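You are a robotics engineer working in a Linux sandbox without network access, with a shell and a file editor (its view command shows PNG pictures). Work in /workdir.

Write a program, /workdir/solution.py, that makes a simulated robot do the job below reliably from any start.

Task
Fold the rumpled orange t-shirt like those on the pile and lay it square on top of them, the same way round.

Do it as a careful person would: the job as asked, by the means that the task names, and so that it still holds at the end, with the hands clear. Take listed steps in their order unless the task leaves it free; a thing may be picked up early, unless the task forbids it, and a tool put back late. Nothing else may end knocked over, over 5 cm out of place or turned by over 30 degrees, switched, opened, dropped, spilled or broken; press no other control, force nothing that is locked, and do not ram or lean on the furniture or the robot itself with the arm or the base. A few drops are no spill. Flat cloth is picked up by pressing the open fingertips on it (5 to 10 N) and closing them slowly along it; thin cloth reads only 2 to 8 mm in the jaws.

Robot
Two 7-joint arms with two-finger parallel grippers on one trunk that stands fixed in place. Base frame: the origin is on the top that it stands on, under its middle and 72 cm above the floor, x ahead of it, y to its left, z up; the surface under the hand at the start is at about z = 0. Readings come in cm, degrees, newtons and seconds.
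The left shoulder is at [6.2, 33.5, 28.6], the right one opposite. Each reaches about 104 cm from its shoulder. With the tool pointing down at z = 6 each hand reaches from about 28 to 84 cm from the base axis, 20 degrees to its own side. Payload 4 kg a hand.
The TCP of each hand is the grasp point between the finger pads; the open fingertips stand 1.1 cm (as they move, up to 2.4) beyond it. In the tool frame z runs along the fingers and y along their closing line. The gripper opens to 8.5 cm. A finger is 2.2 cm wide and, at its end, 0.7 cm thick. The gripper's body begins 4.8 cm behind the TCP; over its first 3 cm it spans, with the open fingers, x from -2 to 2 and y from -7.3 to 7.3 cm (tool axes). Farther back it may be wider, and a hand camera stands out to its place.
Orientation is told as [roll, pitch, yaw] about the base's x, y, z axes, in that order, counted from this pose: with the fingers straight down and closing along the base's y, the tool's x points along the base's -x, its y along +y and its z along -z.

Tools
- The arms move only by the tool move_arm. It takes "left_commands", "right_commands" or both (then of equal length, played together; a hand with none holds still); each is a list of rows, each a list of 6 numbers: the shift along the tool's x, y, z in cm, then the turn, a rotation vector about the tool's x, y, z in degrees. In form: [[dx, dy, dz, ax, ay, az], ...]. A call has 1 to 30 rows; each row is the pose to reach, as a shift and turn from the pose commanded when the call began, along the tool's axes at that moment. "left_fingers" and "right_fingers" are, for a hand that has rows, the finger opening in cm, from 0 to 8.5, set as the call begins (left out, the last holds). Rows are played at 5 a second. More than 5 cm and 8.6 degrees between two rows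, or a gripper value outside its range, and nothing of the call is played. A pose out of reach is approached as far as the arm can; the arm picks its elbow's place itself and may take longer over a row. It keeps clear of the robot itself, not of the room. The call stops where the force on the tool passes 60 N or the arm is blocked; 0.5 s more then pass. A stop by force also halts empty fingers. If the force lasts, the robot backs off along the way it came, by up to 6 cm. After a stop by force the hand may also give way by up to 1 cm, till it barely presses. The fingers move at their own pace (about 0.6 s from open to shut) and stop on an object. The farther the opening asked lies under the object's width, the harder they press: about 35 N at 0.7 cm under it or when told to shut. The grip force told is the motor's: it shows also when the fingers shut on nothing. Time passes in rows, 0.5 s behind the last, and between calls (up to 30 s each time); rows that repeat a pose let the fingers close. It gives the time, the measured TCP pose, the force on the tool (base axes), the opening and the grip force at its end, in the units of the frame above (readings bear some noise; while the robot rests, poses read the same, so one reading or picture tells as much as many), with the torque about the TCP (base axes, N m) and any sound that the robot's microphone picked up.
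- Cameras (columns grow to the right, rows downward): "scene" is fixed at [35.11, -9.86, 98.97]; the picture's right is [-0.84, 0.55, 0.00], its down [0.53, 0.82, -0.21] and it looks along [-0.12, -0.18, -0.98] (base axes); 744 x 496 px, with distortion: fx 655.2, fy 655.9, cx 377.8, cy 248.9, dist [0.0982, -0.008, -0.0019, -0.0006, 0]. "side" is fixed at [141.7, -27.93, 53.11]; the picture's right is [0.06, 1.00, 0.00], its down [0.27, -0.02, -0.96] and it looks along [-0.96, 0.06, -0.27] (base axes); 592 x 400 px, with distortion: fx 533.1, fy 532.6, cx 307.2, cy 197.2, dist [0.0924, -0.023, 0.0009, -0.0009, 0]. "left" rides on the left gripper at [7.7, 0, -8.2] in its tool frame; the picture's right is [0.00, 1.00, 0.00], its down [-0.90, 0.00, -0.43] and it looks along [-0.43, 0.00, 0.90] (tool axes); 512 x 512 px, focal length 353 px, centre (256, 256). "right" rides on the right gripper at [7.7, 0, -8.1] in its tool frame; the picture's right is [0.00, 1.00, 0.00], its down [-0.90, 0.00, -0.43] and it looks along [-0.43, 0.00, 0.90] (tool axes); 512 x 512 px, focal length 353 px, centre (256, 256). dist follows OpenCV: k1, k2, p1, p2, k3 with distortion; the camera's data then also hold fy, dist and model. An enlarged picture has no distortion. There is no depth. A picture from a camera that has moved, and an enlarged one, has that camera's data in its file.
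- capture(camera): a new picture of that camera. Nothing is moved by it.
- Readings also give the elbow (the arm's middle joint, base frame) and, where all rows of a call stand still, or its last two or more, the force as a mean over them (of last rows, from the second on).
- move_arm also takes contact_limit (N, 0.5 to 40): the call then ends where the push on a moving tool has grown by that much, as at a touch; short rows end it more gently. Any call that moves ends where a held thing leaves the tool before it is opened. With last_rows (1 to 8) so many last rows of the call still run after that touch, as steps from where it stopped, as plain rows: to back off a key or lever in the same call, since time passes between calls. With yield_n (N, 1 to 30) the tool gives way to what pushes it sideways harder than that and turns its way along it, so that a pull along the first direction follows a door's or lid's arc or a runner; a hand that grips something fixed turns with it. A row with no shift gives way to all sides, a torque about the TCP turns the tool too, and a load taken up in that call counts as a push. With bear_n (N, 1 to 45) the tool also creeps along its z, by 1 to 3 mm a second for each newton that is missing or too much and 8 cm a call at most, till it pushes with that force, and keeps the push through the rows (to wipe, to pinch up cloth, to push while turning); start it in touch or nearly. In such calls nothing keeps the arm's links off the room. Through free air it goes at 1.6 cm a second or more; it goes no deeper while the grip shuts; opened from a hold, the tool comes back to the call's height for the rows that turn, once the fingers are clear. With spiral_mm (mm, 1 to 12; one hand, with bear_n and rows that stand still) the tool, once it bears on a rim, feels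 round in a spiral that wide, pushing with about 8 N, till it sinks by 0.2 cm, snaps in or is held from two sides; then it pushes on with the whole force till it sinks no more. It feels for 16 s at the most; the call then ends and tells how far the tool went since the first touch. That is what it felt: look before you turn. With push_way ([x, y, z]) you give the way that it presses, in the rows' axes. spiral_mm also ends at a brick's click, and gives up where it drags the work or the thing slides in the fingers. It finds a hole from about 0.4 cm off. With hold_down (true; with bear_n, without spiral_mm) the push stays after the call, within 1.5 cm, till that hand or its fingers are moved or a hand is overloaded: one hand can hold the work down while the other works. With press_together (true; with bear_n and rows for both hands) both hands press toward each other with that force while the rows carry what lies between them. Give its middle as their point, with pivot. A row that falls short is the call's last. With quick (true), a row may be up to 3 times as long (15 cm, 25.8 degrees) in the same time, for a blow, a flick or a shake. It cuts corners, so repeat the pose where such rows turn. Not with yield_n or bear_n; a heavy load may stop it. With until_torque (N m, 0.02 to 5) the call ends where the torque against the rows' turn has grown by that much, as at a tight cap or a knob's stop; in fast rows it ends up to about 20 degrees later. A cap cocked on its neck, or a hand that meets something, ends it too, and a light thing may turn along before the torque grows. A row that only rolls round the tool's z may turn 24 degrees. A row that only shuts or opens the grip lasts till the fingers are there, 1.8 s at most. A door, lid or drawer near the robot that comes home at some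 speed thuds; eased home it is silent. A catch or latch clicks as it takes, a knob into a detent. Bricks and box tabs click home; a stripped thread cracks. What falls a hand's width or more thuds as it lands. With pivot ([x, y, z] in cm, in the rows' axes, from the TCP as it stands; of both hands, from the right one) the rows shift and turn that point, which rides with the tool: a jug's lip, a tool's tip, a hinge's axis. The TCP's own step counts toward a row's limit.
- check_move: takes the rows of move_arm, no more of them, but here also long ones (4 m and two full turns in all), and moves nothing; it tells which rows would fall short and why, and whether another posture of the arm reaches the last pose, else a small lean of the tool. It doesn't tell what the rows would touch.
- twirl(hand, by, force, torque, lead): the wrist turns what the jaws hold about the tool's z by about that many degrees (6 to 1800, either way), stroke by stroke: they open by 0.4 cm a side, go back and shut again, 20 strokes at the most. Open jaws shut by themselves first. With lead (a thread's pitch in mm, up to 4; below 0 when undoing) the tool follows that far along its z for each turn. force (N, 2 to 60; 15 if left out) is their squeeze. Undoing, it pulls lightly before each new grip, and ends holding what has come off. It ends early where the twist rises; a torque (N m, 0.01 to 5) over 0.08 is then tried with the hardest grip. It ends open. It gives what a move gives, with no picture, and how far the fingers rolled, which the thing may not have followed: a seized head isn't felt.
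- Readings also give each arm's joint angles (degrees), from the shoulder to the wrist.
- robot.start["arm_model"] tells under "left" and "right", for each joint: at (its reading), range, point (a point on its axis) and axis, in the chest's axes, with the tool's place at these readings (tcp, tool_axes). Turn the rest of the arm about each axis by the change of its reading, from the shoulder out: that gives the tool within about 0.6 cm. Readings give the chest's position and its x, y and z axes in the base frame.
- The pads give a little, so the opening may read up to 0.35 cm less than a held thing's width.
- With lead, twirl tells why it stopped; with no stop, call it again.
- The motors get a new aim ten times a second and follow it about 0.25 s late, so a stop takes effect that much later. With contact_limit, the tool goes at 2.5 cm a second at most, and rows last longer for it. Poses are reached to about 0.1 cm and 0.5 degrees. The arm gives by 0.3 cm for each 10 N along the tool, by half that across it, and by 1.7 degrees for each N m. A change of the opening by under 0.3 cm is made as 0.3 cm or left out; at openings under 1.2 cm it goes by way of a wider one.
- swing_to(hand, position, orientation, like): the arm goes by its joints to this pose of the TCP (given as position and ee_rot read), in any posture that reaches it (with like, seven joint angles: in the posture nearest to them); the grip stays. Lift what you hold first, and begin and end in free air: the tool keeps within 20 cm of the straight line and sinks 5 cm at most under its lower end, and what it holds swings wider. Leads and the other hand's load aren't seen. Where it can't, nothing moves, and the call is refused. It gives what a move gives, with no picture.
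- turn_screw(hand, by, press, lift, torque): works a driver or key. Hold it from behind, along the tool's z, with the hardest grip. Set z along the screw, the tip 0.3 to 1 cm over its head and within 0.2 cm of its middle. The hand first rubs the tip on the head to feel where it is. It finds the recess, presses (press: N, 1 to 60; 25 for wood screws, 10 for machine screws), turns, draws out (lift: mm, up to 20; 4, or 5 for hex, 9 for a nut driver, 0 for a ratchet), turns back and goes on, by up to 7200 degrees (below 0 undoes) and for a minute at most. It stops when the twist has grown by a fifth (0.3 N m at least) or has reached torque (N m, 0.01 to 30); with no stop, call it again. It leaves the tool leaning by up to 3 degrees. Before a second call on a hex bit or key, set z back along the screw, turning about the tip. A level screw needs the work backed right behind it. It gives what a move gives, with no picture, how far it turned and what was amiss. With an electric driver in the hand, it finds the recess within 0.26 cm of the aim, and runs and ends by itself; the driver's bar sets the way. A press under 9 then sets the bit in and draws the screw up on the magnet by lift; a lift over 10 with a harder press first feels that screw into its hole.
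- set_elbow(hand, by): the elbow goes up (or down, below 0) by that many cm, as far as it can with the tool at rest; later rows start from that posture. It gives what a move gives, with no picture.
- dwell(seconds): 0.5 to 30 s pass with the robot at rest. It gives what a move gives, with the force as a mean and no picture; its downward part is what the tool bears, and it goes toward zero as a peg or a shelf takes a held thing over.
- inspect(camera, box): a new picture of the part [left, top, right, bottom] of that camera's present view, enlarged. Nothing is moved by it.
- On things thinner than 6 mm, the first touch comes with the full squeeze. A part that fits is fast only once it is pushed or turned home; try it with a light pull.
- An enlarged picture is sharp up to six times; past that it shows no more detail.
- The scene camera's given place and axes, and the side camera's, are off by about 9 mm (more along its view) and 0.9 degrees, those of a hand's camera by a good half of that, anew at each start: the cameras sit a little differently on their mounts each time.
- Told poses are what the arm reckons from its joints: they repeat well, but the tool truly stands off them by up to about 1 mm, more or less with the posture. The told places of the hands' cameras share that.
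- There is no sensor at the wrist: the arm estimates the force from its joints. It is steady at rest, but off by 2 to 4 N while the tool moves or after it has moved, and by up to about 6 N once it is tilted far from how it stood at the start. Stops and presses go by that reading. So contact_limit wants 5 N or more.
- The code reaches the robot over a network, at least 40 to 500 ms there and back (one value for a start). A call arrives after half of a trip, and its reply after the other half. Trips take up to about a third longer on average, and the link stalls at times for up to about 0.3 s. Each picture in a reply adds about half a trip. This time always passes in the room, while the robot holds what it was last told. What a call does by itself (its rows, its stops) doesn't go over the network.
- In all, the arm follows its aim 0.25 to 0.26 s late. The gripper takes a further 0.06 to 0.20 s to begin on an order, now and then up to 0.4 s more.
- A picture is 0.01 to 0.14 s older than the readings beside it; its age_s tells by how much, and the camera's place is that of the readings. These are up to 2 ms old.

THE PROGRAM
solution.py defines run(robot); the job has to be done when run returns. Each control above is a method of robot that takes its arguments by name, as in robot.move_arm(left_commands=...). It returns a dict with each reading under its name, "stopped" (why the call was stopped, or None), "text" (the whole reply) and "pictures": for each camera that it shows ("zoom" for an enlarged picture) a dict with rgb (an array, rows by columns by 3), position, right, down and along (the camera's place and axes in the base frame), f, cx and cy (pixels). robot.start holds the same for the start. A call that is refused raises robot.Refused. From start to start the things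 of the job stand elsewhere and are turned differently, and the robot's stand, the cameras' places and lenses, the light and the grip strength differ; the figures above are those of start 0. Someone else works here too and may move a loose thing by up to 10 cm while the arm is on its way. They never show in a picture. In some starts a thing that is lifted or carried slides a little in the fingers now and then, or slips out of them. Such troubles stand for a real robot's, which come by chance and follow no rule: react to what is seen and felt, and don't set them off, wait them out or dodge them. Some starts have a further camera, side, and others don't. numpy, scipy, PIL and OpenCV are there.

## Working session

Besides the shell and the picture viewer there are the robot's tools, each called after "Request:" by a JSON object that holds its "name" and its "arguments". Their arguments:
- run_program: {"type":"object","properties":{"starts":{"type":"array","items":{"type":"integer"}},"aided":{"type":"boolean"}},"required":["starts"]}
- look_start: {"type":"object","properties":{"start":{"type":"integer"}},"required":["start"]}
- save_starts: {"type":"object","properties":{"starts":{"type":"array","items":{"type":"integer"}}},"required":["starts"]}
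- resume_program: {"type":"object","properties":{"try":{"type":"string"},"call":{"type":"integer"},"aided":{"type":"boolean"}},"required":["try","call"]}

Start 0 reads:
clock: 0.0
left_position: [54.28, 2.3, 31.3]
left_ee_rot: [0.0, 0.0, 0.0]
left_ft_force: [0.0, 0.0, 0.0]
left_moment: [0.0, 0.0, 0.0]
left_width: 8.52
left_finger_force: 0.1
left_joint angles: [23.1, 39.6, -22.4, 50.8, 14.0, 91.7, 139.8]
left_elbow: [30.68, 23.1, 61.19]
right_position: [43.32, -49.45, 29.28]
right_ee_rot: [0.0, -0.1, 0.0]
right_ft_force: [0.0, 0.0, 0.0]
right_moment: [0.0, 0.0, 0.0]
right_width: 8.52
right_finger_force: 0.1
right_joint angles: [8.9, 17.0, 43.9, 93.2, -12.2, 74.6, -143.0]
right_elbow: [18.69, -31.71, 68.69]
chest position: [0.0, -0.02, 28.59]
chest axes: [[1.0, -0.0002, 0.0], [0.0002, 1.0, 0.0], [0.0, 0.0, 1.0]]
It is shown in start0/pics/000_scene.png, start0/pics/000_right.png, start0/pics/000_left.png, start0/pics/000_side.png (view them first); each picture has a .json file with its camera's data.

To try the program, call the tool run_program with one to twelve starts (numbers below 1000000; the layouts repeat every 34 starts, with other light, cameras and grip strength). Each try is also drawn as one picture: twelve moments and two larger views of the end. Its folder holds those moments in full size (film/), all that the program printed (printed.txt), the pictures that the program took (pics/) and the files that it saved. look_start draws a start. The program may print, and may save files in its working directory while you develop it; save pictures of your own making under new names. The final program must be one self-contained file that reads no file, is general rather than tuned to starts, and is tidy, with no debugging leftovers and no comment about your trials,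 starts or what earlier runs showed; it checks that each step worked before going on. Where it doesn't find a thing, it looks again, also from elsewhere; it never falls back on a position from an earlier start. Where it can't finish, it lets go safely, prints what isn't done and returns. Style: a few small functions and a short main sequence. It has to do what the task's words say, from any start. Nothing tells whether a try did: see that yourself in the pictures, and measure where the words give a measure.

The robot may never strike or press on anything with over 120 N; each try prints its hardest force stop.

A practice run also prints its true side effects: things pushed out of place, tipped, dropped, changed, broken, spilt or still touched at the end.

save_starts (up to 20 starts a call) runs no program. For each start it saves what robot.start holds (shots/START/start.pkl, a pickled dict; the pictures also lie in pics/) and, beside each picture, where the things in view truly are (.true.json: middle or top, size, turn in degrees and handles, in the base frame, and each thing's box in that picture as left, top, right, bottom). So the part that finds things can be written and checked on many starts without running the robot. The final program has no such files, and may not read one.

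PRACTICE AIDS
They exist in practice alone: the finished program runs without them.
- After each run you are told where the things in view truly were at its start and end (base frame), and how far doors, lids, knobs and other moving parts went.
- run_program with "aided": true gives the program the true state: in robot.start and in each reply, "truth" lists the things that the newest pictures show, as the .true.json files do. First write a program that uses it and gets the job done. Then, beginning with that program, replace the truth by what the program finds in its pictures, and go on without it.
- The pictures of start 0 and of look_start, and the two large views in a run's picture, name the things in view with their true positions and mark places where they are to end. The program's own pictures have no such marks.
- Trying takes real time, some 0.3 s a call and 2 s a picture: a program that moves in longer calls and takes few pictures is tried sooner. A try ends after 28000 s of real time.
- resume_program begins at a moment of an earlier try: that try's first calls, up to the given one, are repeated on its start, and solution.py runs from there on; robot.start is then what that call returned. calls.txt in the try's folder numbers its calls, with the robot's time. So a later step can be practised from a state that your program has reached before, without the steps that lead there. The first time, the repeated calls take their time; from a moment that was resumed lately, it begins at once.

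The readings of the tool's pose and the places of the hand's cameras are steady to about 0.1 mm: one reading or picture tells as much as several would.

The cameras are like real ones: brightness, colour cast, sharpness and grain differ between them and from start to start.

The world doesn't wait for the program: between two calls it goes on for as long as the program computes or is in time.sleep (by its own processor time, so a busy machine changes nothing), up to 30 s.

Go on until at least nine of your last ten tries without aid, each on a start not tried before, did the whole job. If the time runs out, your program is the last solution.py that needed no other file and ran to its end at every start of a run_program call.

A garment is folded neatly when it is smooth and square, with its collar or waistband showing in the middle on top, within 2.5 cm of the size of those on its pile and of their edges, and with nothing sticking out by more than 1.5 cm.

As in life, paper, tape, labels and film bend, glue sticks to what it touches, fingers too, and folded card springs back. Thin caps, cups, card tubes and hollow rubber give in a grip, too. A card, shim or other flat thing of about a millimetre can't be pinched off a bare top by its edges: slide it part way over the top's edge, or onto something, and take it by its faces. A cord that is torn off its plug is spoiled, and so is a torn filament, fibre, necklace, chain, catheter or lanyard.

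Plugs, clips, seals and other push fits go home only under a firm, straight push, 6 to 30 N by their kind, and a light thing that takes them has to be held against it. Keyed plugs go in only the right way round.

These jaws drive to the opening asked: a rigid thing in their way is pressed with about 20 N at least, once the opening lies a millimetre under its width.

```bash
cd /workdir; ls -laR . | head -50; cat start0/pics/*.json; nproc; free -g; python3 -c "import numpy, scipy, cv2, PIL; print(numpy.__version__, scipy.__version__, cv2.__version__, PIL.__version__)"; python3 --version
```

```text
.:
total 16
drwxr-xr-x  4 agent agent 4096 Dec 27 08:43 .
drwxr-xr-x 22 root  root  4096 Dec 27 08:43 ..
drwxr-xr-x  2 agent agent 4096 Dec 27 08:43 pics
drwxr-xr-x  3 agent agent 4096 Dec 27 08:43 start0

./pics:
total 8
drwxr-xr-x 2 agent agent 4096 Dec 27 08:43 .
drwxr-xr-x 4 agent agent 4096 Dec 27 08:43 ..

./start0:
total 12
drwxr-xr-x 3 agent agent 4096 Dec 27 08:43 .
drwxr-xr-x 4 agent agent 4096 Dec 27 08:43 ..
drwxr-xr-x 2 agent agent 4096 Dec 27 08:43 pics

./start0/pics:
total 1324
drwxr-xr-x 2 agent agent   4096 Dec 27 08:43 .
drwxr-xr-x 3 agent agent   4096 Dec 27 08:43 ..
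-rw-r--r-- 1 agent agent    189 Jan  1  1970 000_left.json
-rw-r--r-- 1 agent agent 254093 Jan  1  1970 000_left.png
-rw-r--r-- 1 agent agent    192 Jan  1  1970 000_right.json
-rw-r--r-- 1 agent agent 318103 Jan  1  1970 000_right.png
-rw-r--r-- 1 agent agent    274 Jan  1  1970 000_scene.json
-rw-r--r-- 1 agent agent 450761 Jan  1  1970 000_scene.png
-rw-r--r-- 1 agent agent    272 Jan  1  1970 000_side.json
-rw-r--r-- 1 agent agent 296318 Jan  1  1970 000_side.png
{"position": [46.59, 2.29, 39.47], "right": [0.0, 1.0, -0.0006], "down": [0.9026, 0.0002, 0.4304], "along": [0.4304, -0.0006, -0.9026], "f": 353.4, "cx": 256.0, "cy": 256.0, "age_s": 0.038}{"position": [35.62, -49.44, 37.41], "right": [-0.001, 1.0, -0.0011], "down": [0.9019, 0.0014, 0.432], "along": [0.432, -0.0006, -0.9019], "f": 353.4, "cx": 256.0, "cy": 256.0, "age_s": 0.026}{"position": [35.11, -9.86, 98.97], "right": [-0.8374, 0.5466, 0.0], "down": [0.5343, 0.8185, -0.2112], "along": [-0.1154, -0.1768, -0.9775], "f": 655.2, "cx": 377.8, "cy": 248.9, "fy": 655.9, "dist": [0.0982, -0.008, -0.0019, -0.0006, 0], "model": "radial", "age_s": 0.078}{"position": [141.7, -27.93, 53.11], "right": [0.059, 0.9983, 0.0], "down": [0.2668, -0.0158, -0.9636], "along": [-0.9619, 0.0568, -0.2673], "f": 533.1, "cx": 307.2, "cy": 197.2, "fy": 532.6, "dist": [0.0924, -0.023, 0.0009, -0.0009, 0], "model": "radial", "age_s": 0.096}2
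               total        used        free      shared  buff/cache   available
Mem:               3           0           3           0           0           3
Swap:              0           0           0
2.3.5 1.16.1 4.12.0 12.3.0
Python 3.13.15
```

View /workdir/start0/pics/000_scene.png

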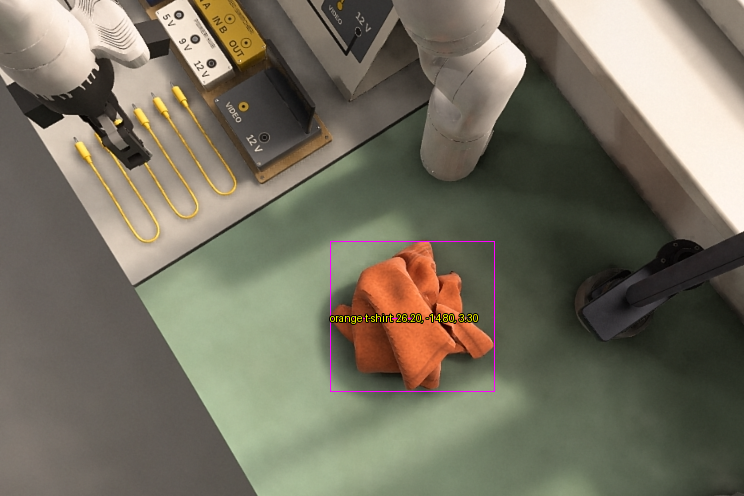

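View /workdir/start0/pics/000_side.png

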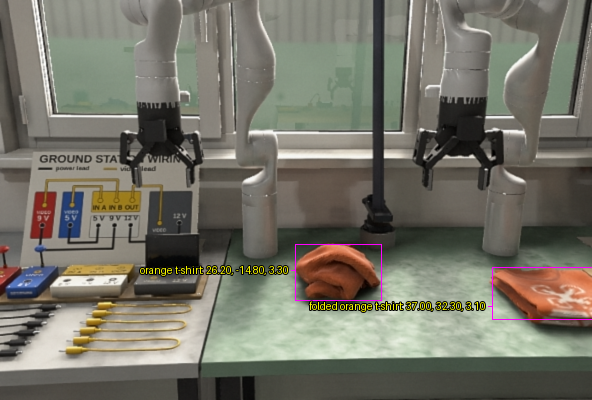

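View /workdir/start0/pics/000_left.png

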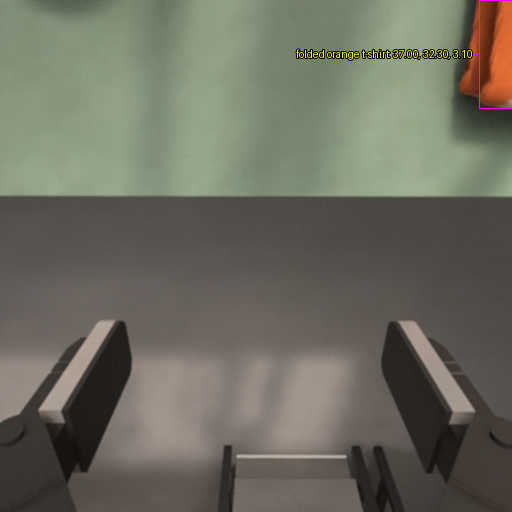

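View /workdir/start0/pics/000_right.png

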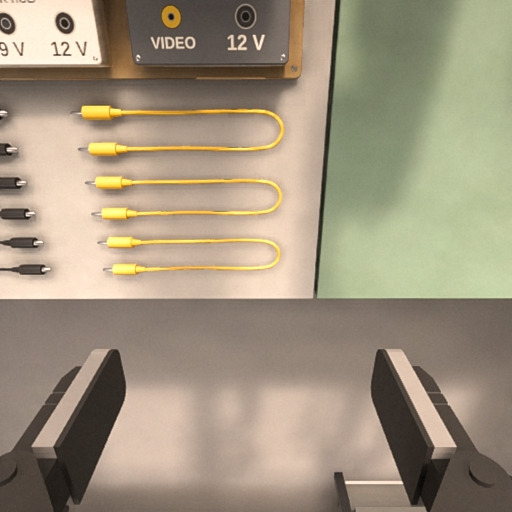

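Request:
{"name": "save_starts", "arguments": {"starts": [0,1,2,3,4,5,6,7,8,9,10,11,12,13,14,15,16]}}

```text
shots/0: start.pkl, pics/000_scene.true.json, pics/000_right.true.json, pics/000_left.true.json, pics/000_side.true.json
shots/1: start.pkl, pics/000_scene.true.json, pics/000_right.true.json, pics/000_left.true.json, pics/000_side.true.json
shots/2: start.pkl, pics/000_scene.true.json, pics/000_right.true.json, pics/000_left.true.json, pics/000_side.true.json
shots/3: start.pkl, pics/000_scene.true.json, pics/000_right.true.json, pics/000_left.true.json, pics/000_side.true.json
shots/4: start.pkl, pics/000_scene.true.json, pics/000_right.true.json, pics/000_left.true.json, pics/000_side.true.json
shots/5: start.pkl, pics/000_scene.true.json, pics/000_right.true.json, pics/000_left.true.json, pics/000_side.true.json
shots/6: start.pkl, pics/000_scene.true.json, pics/000_right.true.json, pics/000_left.true.json, pics/000_side.true.json
shots/7: start.pkl, pics/000_scene.true.json, pics/000_right.true.json, pics/000_left.true.json, pics/000_side.true.json
shots/8: start.pkl, pics/000_scene.true.json, pics/000_right.true.json, pics/000_left.true.json, pics/000_side.true.json
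shots/9: start.pkl, pics/000_scene.true.json, pics/000_right.true.json, pics/000_left.true.json, pics/000_side.true.json
shots/10: start.pkl, pics/000_scene.true.json, pics/000_right.true.json, pics/000_left.true.json, pics/000_side.true.json
shots/11: start.pkl, pics/000_scene.true.json, pics/000_right.true.json, pics/000_left.true.json, pics/000_side.true.json
shots/12: start.pkl, pics/000_scene.true.json, pics/000_right.true.json, pics/000_left.true.json, pics/000_side.true.json
shots/13: start.pkl, pics/000_scene.true.json, pics/000_right.true.json, pics/000_left.true.json, pics/000_side.true.json
shots/14: start.pkl, pics/000_scene.true.json, pics/000_right.true.json, pics/000_left.true.json, pics/000_side.true.json
shots/15: start.pkl, pics/000_scene.true.json, pics/000_right.true.json, pics/000_left.true.json, pics/000_side.true.json
shots/16: start.pkl, pics/000_scene.true.json, pics/000_right.true.json, pics/000_left.true.json, pics/000_side.true.json
```

Request:
{"name": "save_starts", "arguments": {"starts": [17,18,19,20,21,22,23,24,25,26,27,28,29,30,31,32,33]}}

```text
shots/17: start.pkl, pics/000_scene.true.json, pics/000_right.true.json, pics/000_left.true.json, pics/000_side.true.json
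shots/18: start.pkl, pics/000_scene.true.json, pics/000_right.true.json, pics/000_left.true.json, pics/000_side.true.json
shots/19: start.pkl, pics/000_scene.true.json, pics/000_right.true.json, pics/000_left.true.json, pics/000_side.true.json
shots/20: start.pkl, pics/000_scene.true.json, pics/000_right.true.json, pics/000_left.true.json, pics/000_side.true.json
shots/21: start.pkl, pics/000_scene.true.json, pics/000_right.true.json, pics/000_left.true.json, pics/000_side.true.json
shots/22: start.pkl, pics/000_scene.true.json, pics/000_right.true.json, pics/000_left.true.json, pics/000_side.true.json
shots/23: start.pkl, pics/000_scene.true.json, pics/000_right.true.json, pics/000_left.true.json, pics/000_side.true.json
shots/24: start.pkl, pics/000_scene.true.json, pics/000_right.true.json, pics/000_left.true.json, pics/000_side.true.json
shots/25: start.pkl, pics/000_scene.true.json, pics/000_right.true.json, pics/000_left.true.json, pics/000_side.true.json
shots/26: start.pkl, pics/000_scene.true.json, pics/000_right.true.json, pics/000_left.true.json, pics/000_side.true.json
shots/27: start.pkl, pics/000_scene.true.json, pics/000_right.true.json, pics/000_left.true.json, pics/000_side.true.json
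shots/28: start.pkl, pics/000_scene.true.json, pics/000_right.true.json, pics/000_left.true.json, pics/000_side.true.json
shots/29: start.pkl, pics/000_scene.true.json, pics/000_right.true.json, pics/000_left.true.json, pics/000_side.true.json
shots/30: start.pkl, pics/000_scene.true.json, pics/000_right.true.json, pics/000_left.true.json, pics/000_side.true.json
shots/31: start.pkl, pics/000_scene.true.json, pics/000_right.true.json, pics/000_left.true.json, pics/000_side.true.json
shots/32: start.pkl, pics/000_scene.true.json, pics/000_right.true.json, pics/000_left.true.json, pics/000_side.true.json
shots/33: start.pkl, pics/000_scene.true.json, pics/000_right.true.json, pics/000_left.true.json, pics/000_side.true.json
```

```bash
cd /workdir; ls shots/0 shots/0/pics; cat shots/0/pics/*.true.json; python3 -c "
import pickle,pprint
d=pickle.load(open('shots/0/start.pkl','rb'))
for k,v in d.items():
    if k!='pictures': print(k, ':', v)
for k,v in d['pictures'].items(): print(k,{a:(b if a!='rgb' else b.shape) for a,b in v.items()})
"
mkdir -p dev; cat > dev/mont.py <<'E'
import cv2,numpy as np,sys
def mont(ims,cols,w,h,labels=None):
    rows=(len(ims)+cols-1)//cols
    M=np.zeros((rows*h,cols*w,3),np.uint8)
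    for i,im in enumerate(ims):
        if im is None: continue
        s=min(w/im.shape[1],h/im.shape[0])
        r=cv2.resize(im,(int(im.shape[1]*s),int(im.shape[0]*s)),interpolation=cv2.INTER_AREA)
        if labels: cv2.putText(r,str(labels[i]),(4,18),0,0.55,(0,255,255),2)
        M[(i//cols)*h:(i//cols)*h+r.shape[0],(i%cols)*w:(i%cols)*w+r.shape[1]]=r
    return M
E
cd dev; python3 -c "
from mont import *
import os
for n,(a,b) in enumerate([(0,12),(12,24),(24,34)]):
    ims=[cv2.imread(f'../shots/{i}/pics/000_scene.png') for i in range(a,b)]
    cv2.imwrite(f'sc{n}.png',mont(ims,4,490,330,list(range(a,b))))
print([im.shape for im in ims])
"
```

```text
shots/0:
pics
start.pkl

shots/0/pics:
000_left.json
000_left.png
000_left.true.json
000_right.json
000_right.png
000_right.true.json
000_scene.json
000_scene.png
000_scene.true.json
000_side.json
000_side.png
000_side.true.json
{"time_s": 0.0, "things": [{"name": "orange t-shirt", "centre": [26.2, -14.8, 3.3], "corners": [[32.0, -6.4, 3.7], [17.9, -4.6, 1.2], [16.8, -22.9, 0.2], [35.4, -21.8, 0.9]], "top_z": 9.2, "own_corners": [[27.3, -9.8, 3.5], [28.9, -11.7, 0.1], [26.7, -18.8, 0.1], [20.3, -4.3, 1.1]], "lies_open": 0.17, "neck": [20.0, -16.1, 0.2]}, {"name": "folded orange t-shirt", "centre": [37.0, 32.3, 3.1], "size": [21.5, 24.4, 2.1], "yaw": 91.0, "tilt": 0, "foot_top_z": [2.1, 4.1], "box": [479, 0, 512, 108]}]}{"time_s": 0.0, "things": [{"name": "orange t-shirt", "centre": [26.2, -14.8, 3.3], "corners": [[32.0, -6.4, 3.7], [17.9, -4.6, 1.2], [16.8, -22.9, 0.2], [35.4, -21.8, 0.9]], "top_z": 9.2, "own_corners": [[27.3, -9.8, 3.5], [28.9, -11.7, 0.1], [26.7, -18.8, 0.1], [20.3, -4.3, 1.1]], "lies_open": 0.17, "neck": [20.0, -16.1, 0.2]}, {"name": "folded orange t-shirt", "centre": [37.0, 32.3, 3.1], "size": [21.5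, 24.4, 2.1], "yaw": 91.0, "tilt": 0, "foot_top_z": [2.1, 4.1]}]}{"time_s": 0.0, "things": [{"name": "orange t-shirt", "centre": [26.2, -14.8, 3.3], "corners": [[32.0, -6.4, 3.7], [17.9, -4.6, 1.2], [16.8, -22.9, 0.2], [35.4, -21.8, 0.9]], "top_z": 9.2, "own_corners": [[27.3, -9.8, 3.5], [28.9, -11.7, 0.1], [26.7, -18.8, 0.1], [20.3, -4.3, 1.1]], "lies_open": 0.17, "neck": [20.0, -16.1, 0.2], "box": [330, 241, 494, 391]}, {"name": "folded orange t-shirt", "centre": [37.0, 32.3, 3.1], "size": [21.5, 24.4, 2.1], "yaw": 91.0, "tilt": 0, "foot_top_z": [2.1, 4.1]}]}{"time_s": 0.0, "things": [{"name": "orange t-shirt", "centre": [26.2, -14.8, 3.3], "corners": [[32.0, -6.4, 3.7], [17.9, -4.6, 1.2], [16.8, -22.9, 0.2], [35.4, -21.8, 0.9]], "top_z": 9.2, "own_corners": [[27.3, -9.8, 3.5], [28.9, -11.7, 0.1], [26.7, -18.8, 0.1], [20.3, -4.3, 1.1]], "lies_open": 0.17, "neck": [20.0, -16.1, 0.2], "box": [295, 244, 381, 300]}, {"name": "folded orange t-shirt", "centre": [37.0, 32.3, 3.1], "size": [21.5, 24.4, 2.1], "yaw": 91.0, "tilt": 0, "foot_top_z": [2.1, 4.1], "box": [492, 267, 615, 319]}]}stopped : None
text : clock: 0.0
left_position: [54.28, 2.3, 31.3]
left_ee_rot: [0.0, 0.0, 0.0]
left_ft_force: [0.0, 0.0, 0.0]
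left_moment: [0.0, 0.0, 0.0]
left_width: 8.52
left_finger_force: 0.1
left_joint angles: [23.1, 39.6, -22.4, 50.8, 14.0, 91.7, 139.8]
left_elbow: [30.68, 23.1, 61.19]
right_position: [43.32, -49.45, 29.28]
right_ee_rot: [0.0, -0.1, 0.0]
right_ft_force: [0.0, 0.0, 0.0]
right_moment: [0.0, 0.0, 0.0]
right_width: 8.52
right_finger_force: 0.1
right_joint angles: [8.9, 17.0, 43.9, 93.2, -12.2, 74.6, -143.0]
right_elbow: [18.69, -31.71, 68.69]
chest position: [0.0, -0.02, 28.59]
chest axes: [[1.0, -0.0002, 0.0], [0.0002, 1.0, 0.0], [0.0, 0.0, 1.0]]
clock : 0.0
left_position : [54.28, 2.3, 31.3]
left_ee_rot : [0.0, 0.0, 0.0]
left_ft_force : [0.0, 0.0, 0.0]
left_moment : [0.0, 0.0, 0.0]
left_width : 8.52
left_finger_force : 0.1
left_joint angles : [23.1, 39.6, -22.4, 50.8, 14.0, 91.7, 139.8]
left_elbow : [30.68, 23.1, 61.19]
right_position : [43.32, -49.45, 29.28]
right_ee_rot : [0.0, -0.1, 0.0]
right_ft_force : [0.0, 0.0, 0.0]
right_moment : [0.0, 0.0, 0.0]
right_width : 8.52
right_finger_force : 0.1
right_joint angles : [8.9, 17.0, 43.9, 93.2, -12.2, 74.6, -143.0]
right_elbow : [18.69, -31.71, 68.69]
chest position : [0.0, -0.02, 28.59]
chest axes : [[1.0, -0.0002, 0.0], [0.0002, 1.0, 0.0], [0.0, 0.0, 1.0]]
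arm_model : {'left': {'at': [23.06, 39.59, -22.38, 50.81, 14.05, 91.73, 139.77], 'range': [[-175.0, 175.0], [-126.0, 126.0], [-175.0, 175.0], [2.0, 145.0], [-175.0, 175.0], [-117.0, 117.0], [-175.0, 175.0]], 'point': [[6.0, 33.0, -12.83], [6.21, 33.49, 0.0], [18.8, 28.83, 16.21], [30.73, 23.11, 32.58], [46.23, 9.18, 33.36], [54.3, 2.33, 33.68], [54.29, 2.32, 16.94]], 'axis': [[0.0, 0.0, -1.0], [0.3917, 0.9201, 0.0], [0.5864, -0.2496, 0.7706], [0.6322, 0.7358, -0.2427], [0.7631, -0.6456, 0.0301], [0.6459, 0.7634, -0.0001], [-0.0001, 0.0, -1.0]], 'slides': [False, False, False, False, False, False, False], 'tcp': [54.29, 2.32, 2.73], 'tool_axes': [[-1.0, 0.0, 0.0001], [0.0, 1.0, 0.0], [-0.0001, 0.0, -1.0]]}, 'right': {'at': [8.89, 17.0, 43.89, 93.25, -12.16, 74.58, -142.97], 'range': [[-175.0, 175.0], [-126.0, 126.0], [-175.0, 175.0], [2.0, 145.0], [-175.0, 175.0], [-117.0, 117.0], [-175.0, 175.0]], 'point': [[6.0, -33.0, -12.83], [6.08, -33.53, 0.0], [12.26, -33.21, 20.12], [18.68, -31.74, 40.11], [35.09, -43.31, 34.47], [43.26, -49.44, 31.67], [43.29, -49.44, 14.92]], 'axis': [[0.0, 0.0, 1.0], [-0.1546, 0.988, 0.0], [-0.2888, -0.0452, -0.9563], [0.5436, 0.8145, -0.2027], [-0.7705, 0.58, 0.2645], [0.6015, 0.7988, 0.0005], [-0.0015, 0.0005, 1.0]], 'slides': [False, False, False, False, False, False, False], 'tcp': [43.32, -49.44, 0.72], 'tool_axes': [[-1.0, -0.0008, -0.0015], [-0.0008, 1.0, -0.0005], [0.0015, -0.0005, -1.0]]}}
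scene {'position': array([35.11, -9.86, 98.97]), 'right': array([-0.8374,  0.5466,  0.    ]), 'down': array([ 0.5343,  0.8185, -0.2112]), 'along': array([-0.1154, -0.1768, -0.9775]), 'f': 655.2, 'cx': 377.8, 'cy': 248.9, 'fy': 655.9, 'dist': array([ 0.0982, -0.008 , -0.0019, -0.0006,  0.    ]), 'model': 'radial', 'age_s': 0.078, 'rgb': (496, 744, 3)}
right {'position': array([ 35.62, -49.44,  37.41]), 'right': array([-0.001 ,  1.    , -0.0011]), 'down': array([0.9019, 0.0014, 0.432 ]), 'along': array([ 4.320e-01, -6.000e-04, -9.019e-01]), 'f': 353.4, 'cx': 256.0, 'cy': 256.0, 'age_s': 0.026, 'rgb': (512, 512, 3)}
left {'position': array([46.59,  2.29, 39.47]), 'right': array([ 0.e+00,  1.e+00, -6.e-04]), 'down': array([9.026e-01, 2.000e-04, 4.304e-01]), 'along': array([ 4.304e-01, -6.000e-04, -9.026e-01]), 'f': 353.4, 'cx': 256.0, 'cy': 256.0, 'age_s': 0.038, 'rgb': (512, 512, 3)}
side {'position': array([141.7 , -27.93,  53.11]), 'right': array([0.059 , 0.9983, 0.    ]), 'down': array([ 0.2668, -0.0158, -0.9636]), 'along': array([-0.9619,  0.0568, -0.2673]), 'f': 533.1, 'cx': 307.2, 'cy': 197.2, 'fy': 532.6, 'dist': array([ 0.0924, -0.023 ,  0.0009, -0.0009,  0.    ]), 'model': 'radial', 'age_s': 0.096, 'rgb': (400, 592, 3)}
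[(496, 744, 3), (496, 744, 3), (496, 744, 3), (496, 744, 3), (496, 744, 3), (496, 744, 3), (496, 744, 3), (496, 744, 3), (496, 744, 3), (496, 744, 3)]
```

View /workdir/dev/sc0.png

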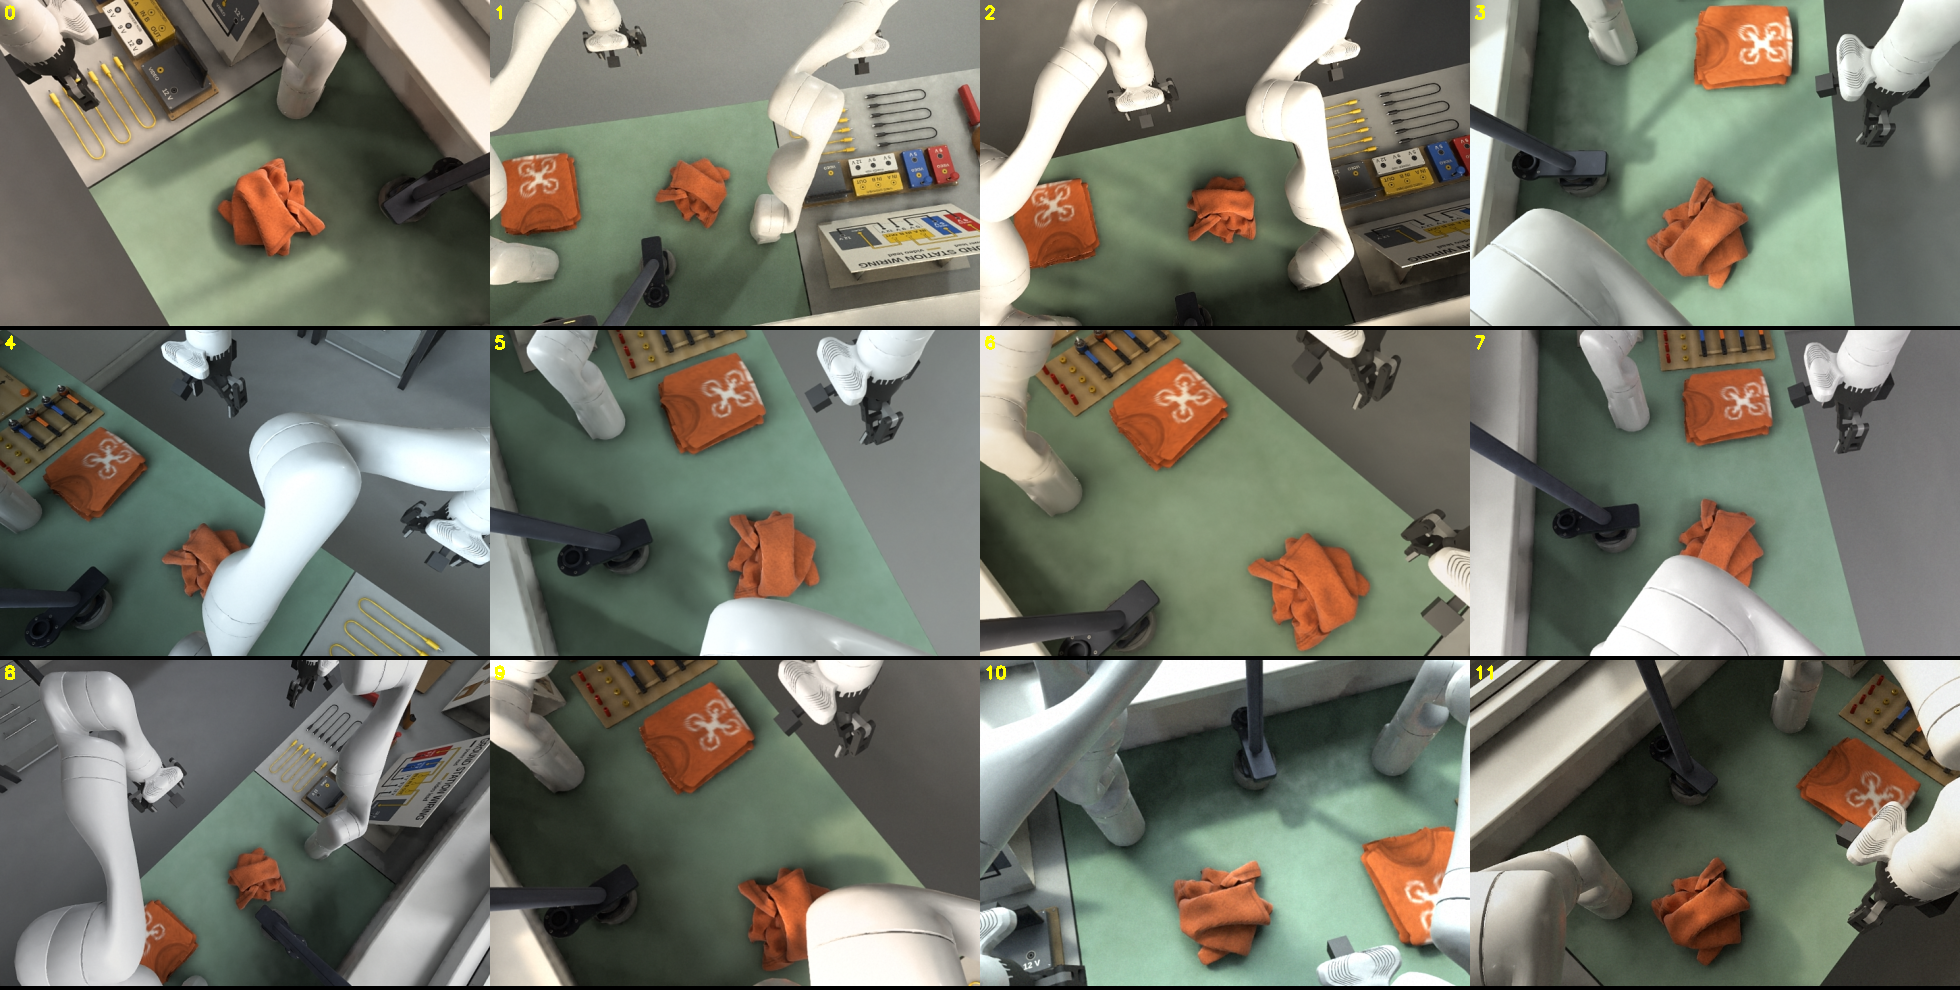

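View /workdir/dev/sc1.png

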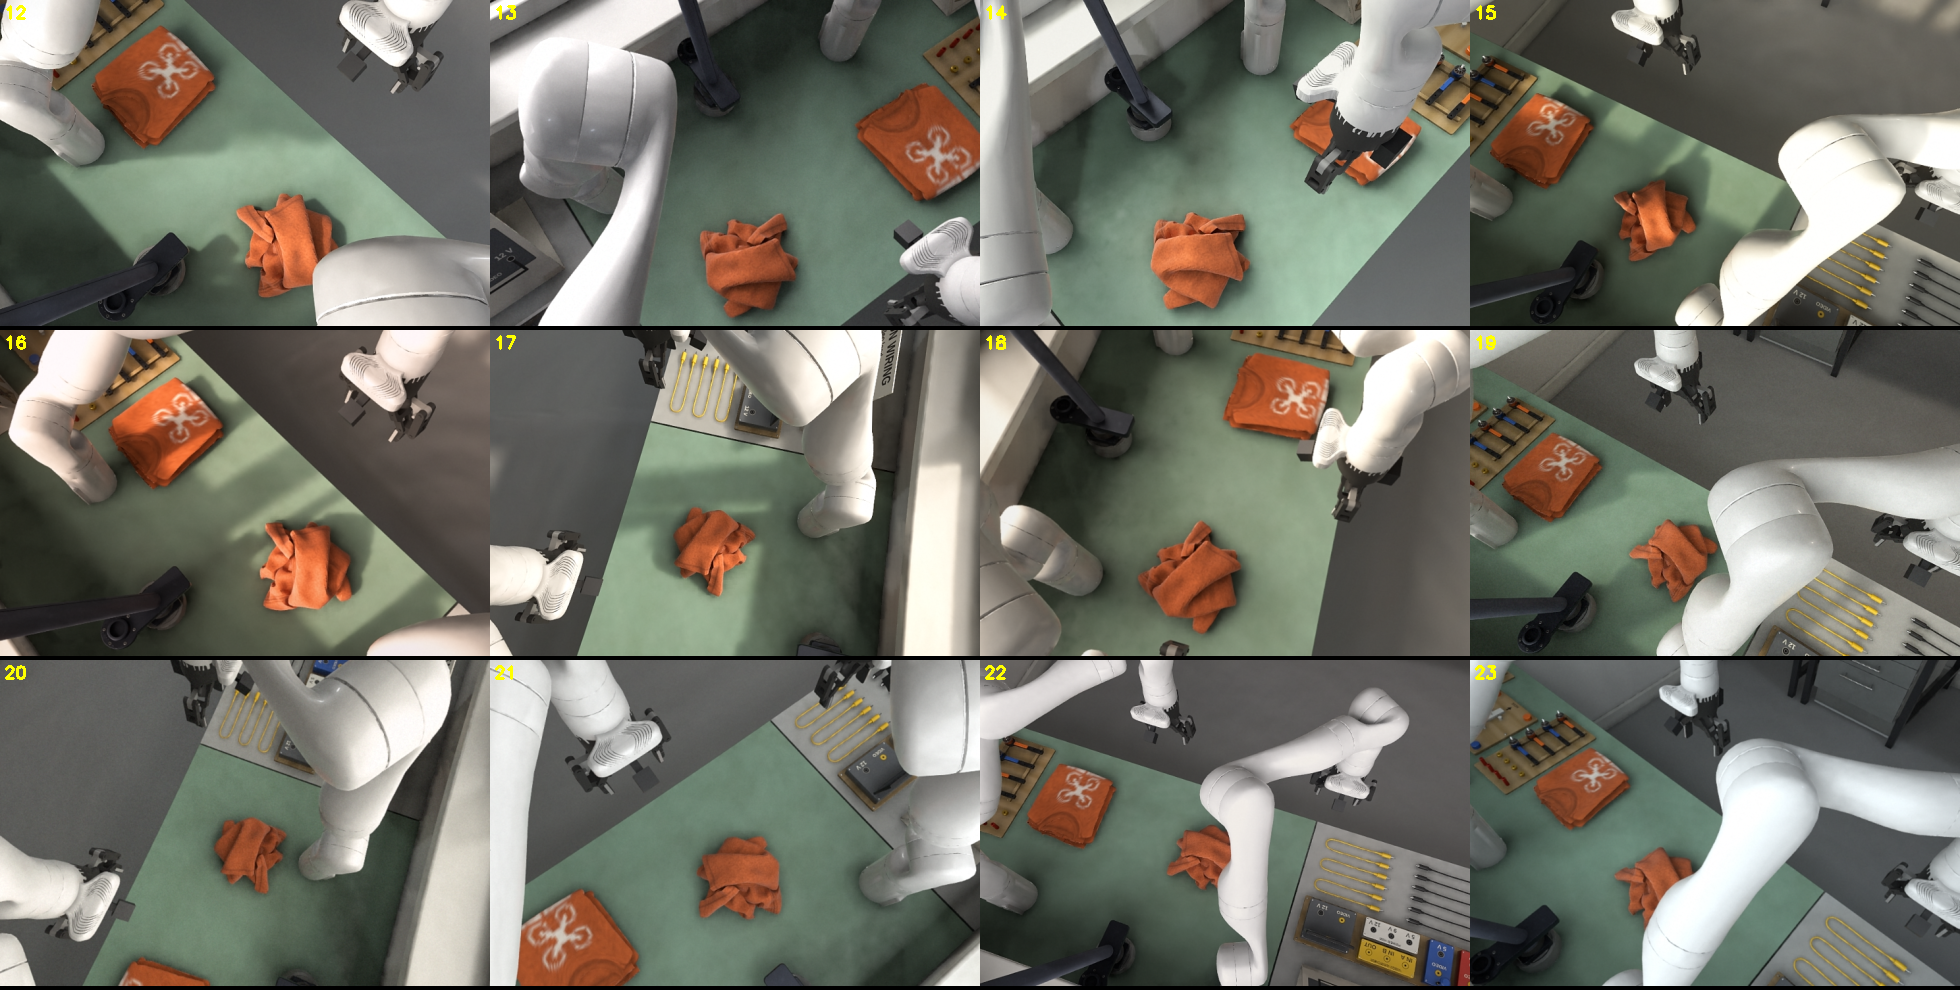

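View /workdir/dev/sc2.png

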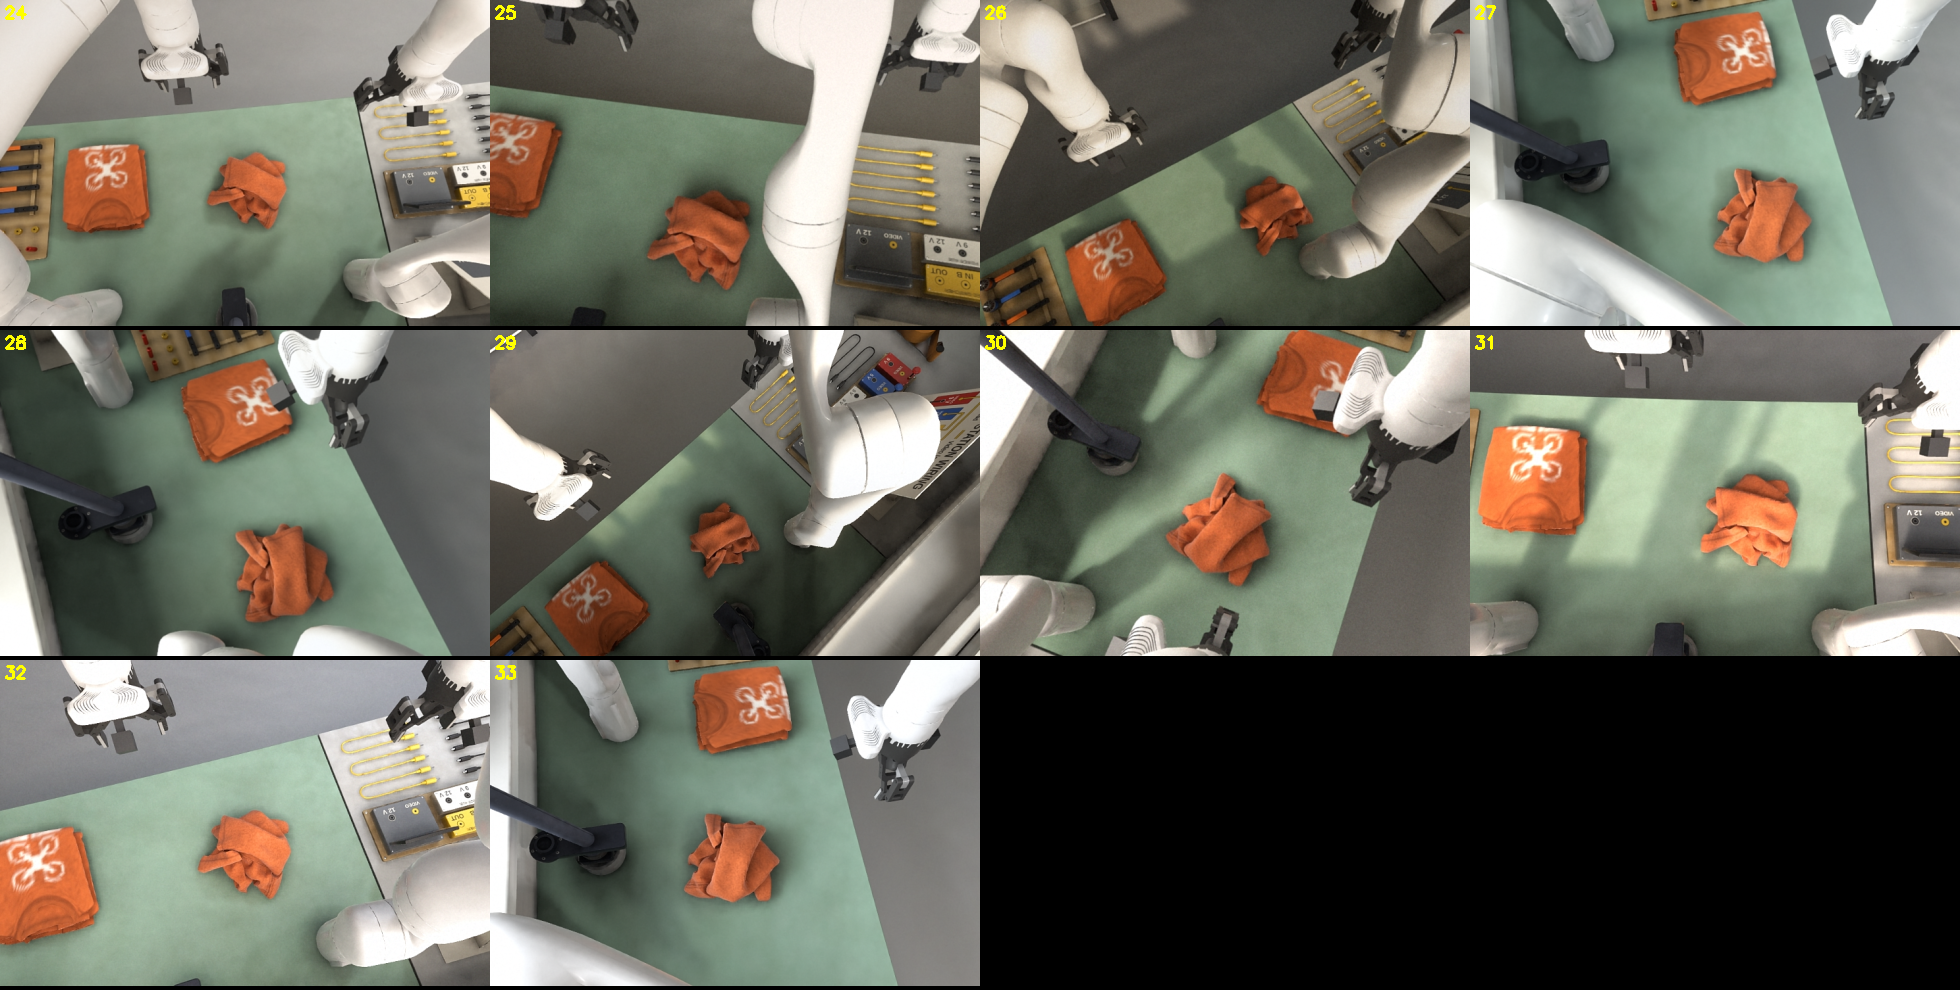

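```bash
cd /workdir; python3 -c "
import pickle,json,numpy as np
for i in range(34):
    d=pickle.load(open(f'shots/{i}/start.pkl','rb'))
    t=json.load(open(f'shots/{i}/pics/000_scene.true.json'))['things']
    s=t[0];p=t[1]
    print(i,len(t),s['centre'],s['own_corners'],s['neck'],'|',p['centre'],p['size'],p['yaw'],p['foot_top_z'])
for i in range(34):
    d=pickle.load(open(f'shots/{i}/start.pkl','rb'))
    print(i,list(d['pictures']),d['pictures']['scene']['position'],d['pictures']['scene']['f'],d['left_position'],d['right_position'],d['arm_model']['left']['point'][0],d['arm_model']['right']['point'][0],d['chest position'])
"
```

```text
0 2 [26.2, -14.8, 3.3] [[27.3, -9.8, 3.5], [28.9, -11.7, 0.1], [26.7, -18.8, 0.1], [20.3, -4.3, 1.1]] [20.0, -16.1, 0.2] | [37.0, 32.3, 3.1] [21.5, 24.4, 2.1] 91.0 [2.1, 4.1]Traceback (most recent call last):
  File "<string>", line 6, in <module>
    s=t[0];p=t[1]
             ~^^^
IndexError: list index out of range
```

```bash
cd /workdir/dev; python3 -c "
from mont import *
import os
ids=[i for i in range(34) if os.path.exists(f'../shots/{i}/pics/000_side.png')][:12]
ims=[cv2.imread(f'../shots/{i}/pics/000_side.png') for i in ids]
cv2.imwrite(f'side.png',mont(ims,4,490,330,ids))
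"
```

```text
(no output)
```

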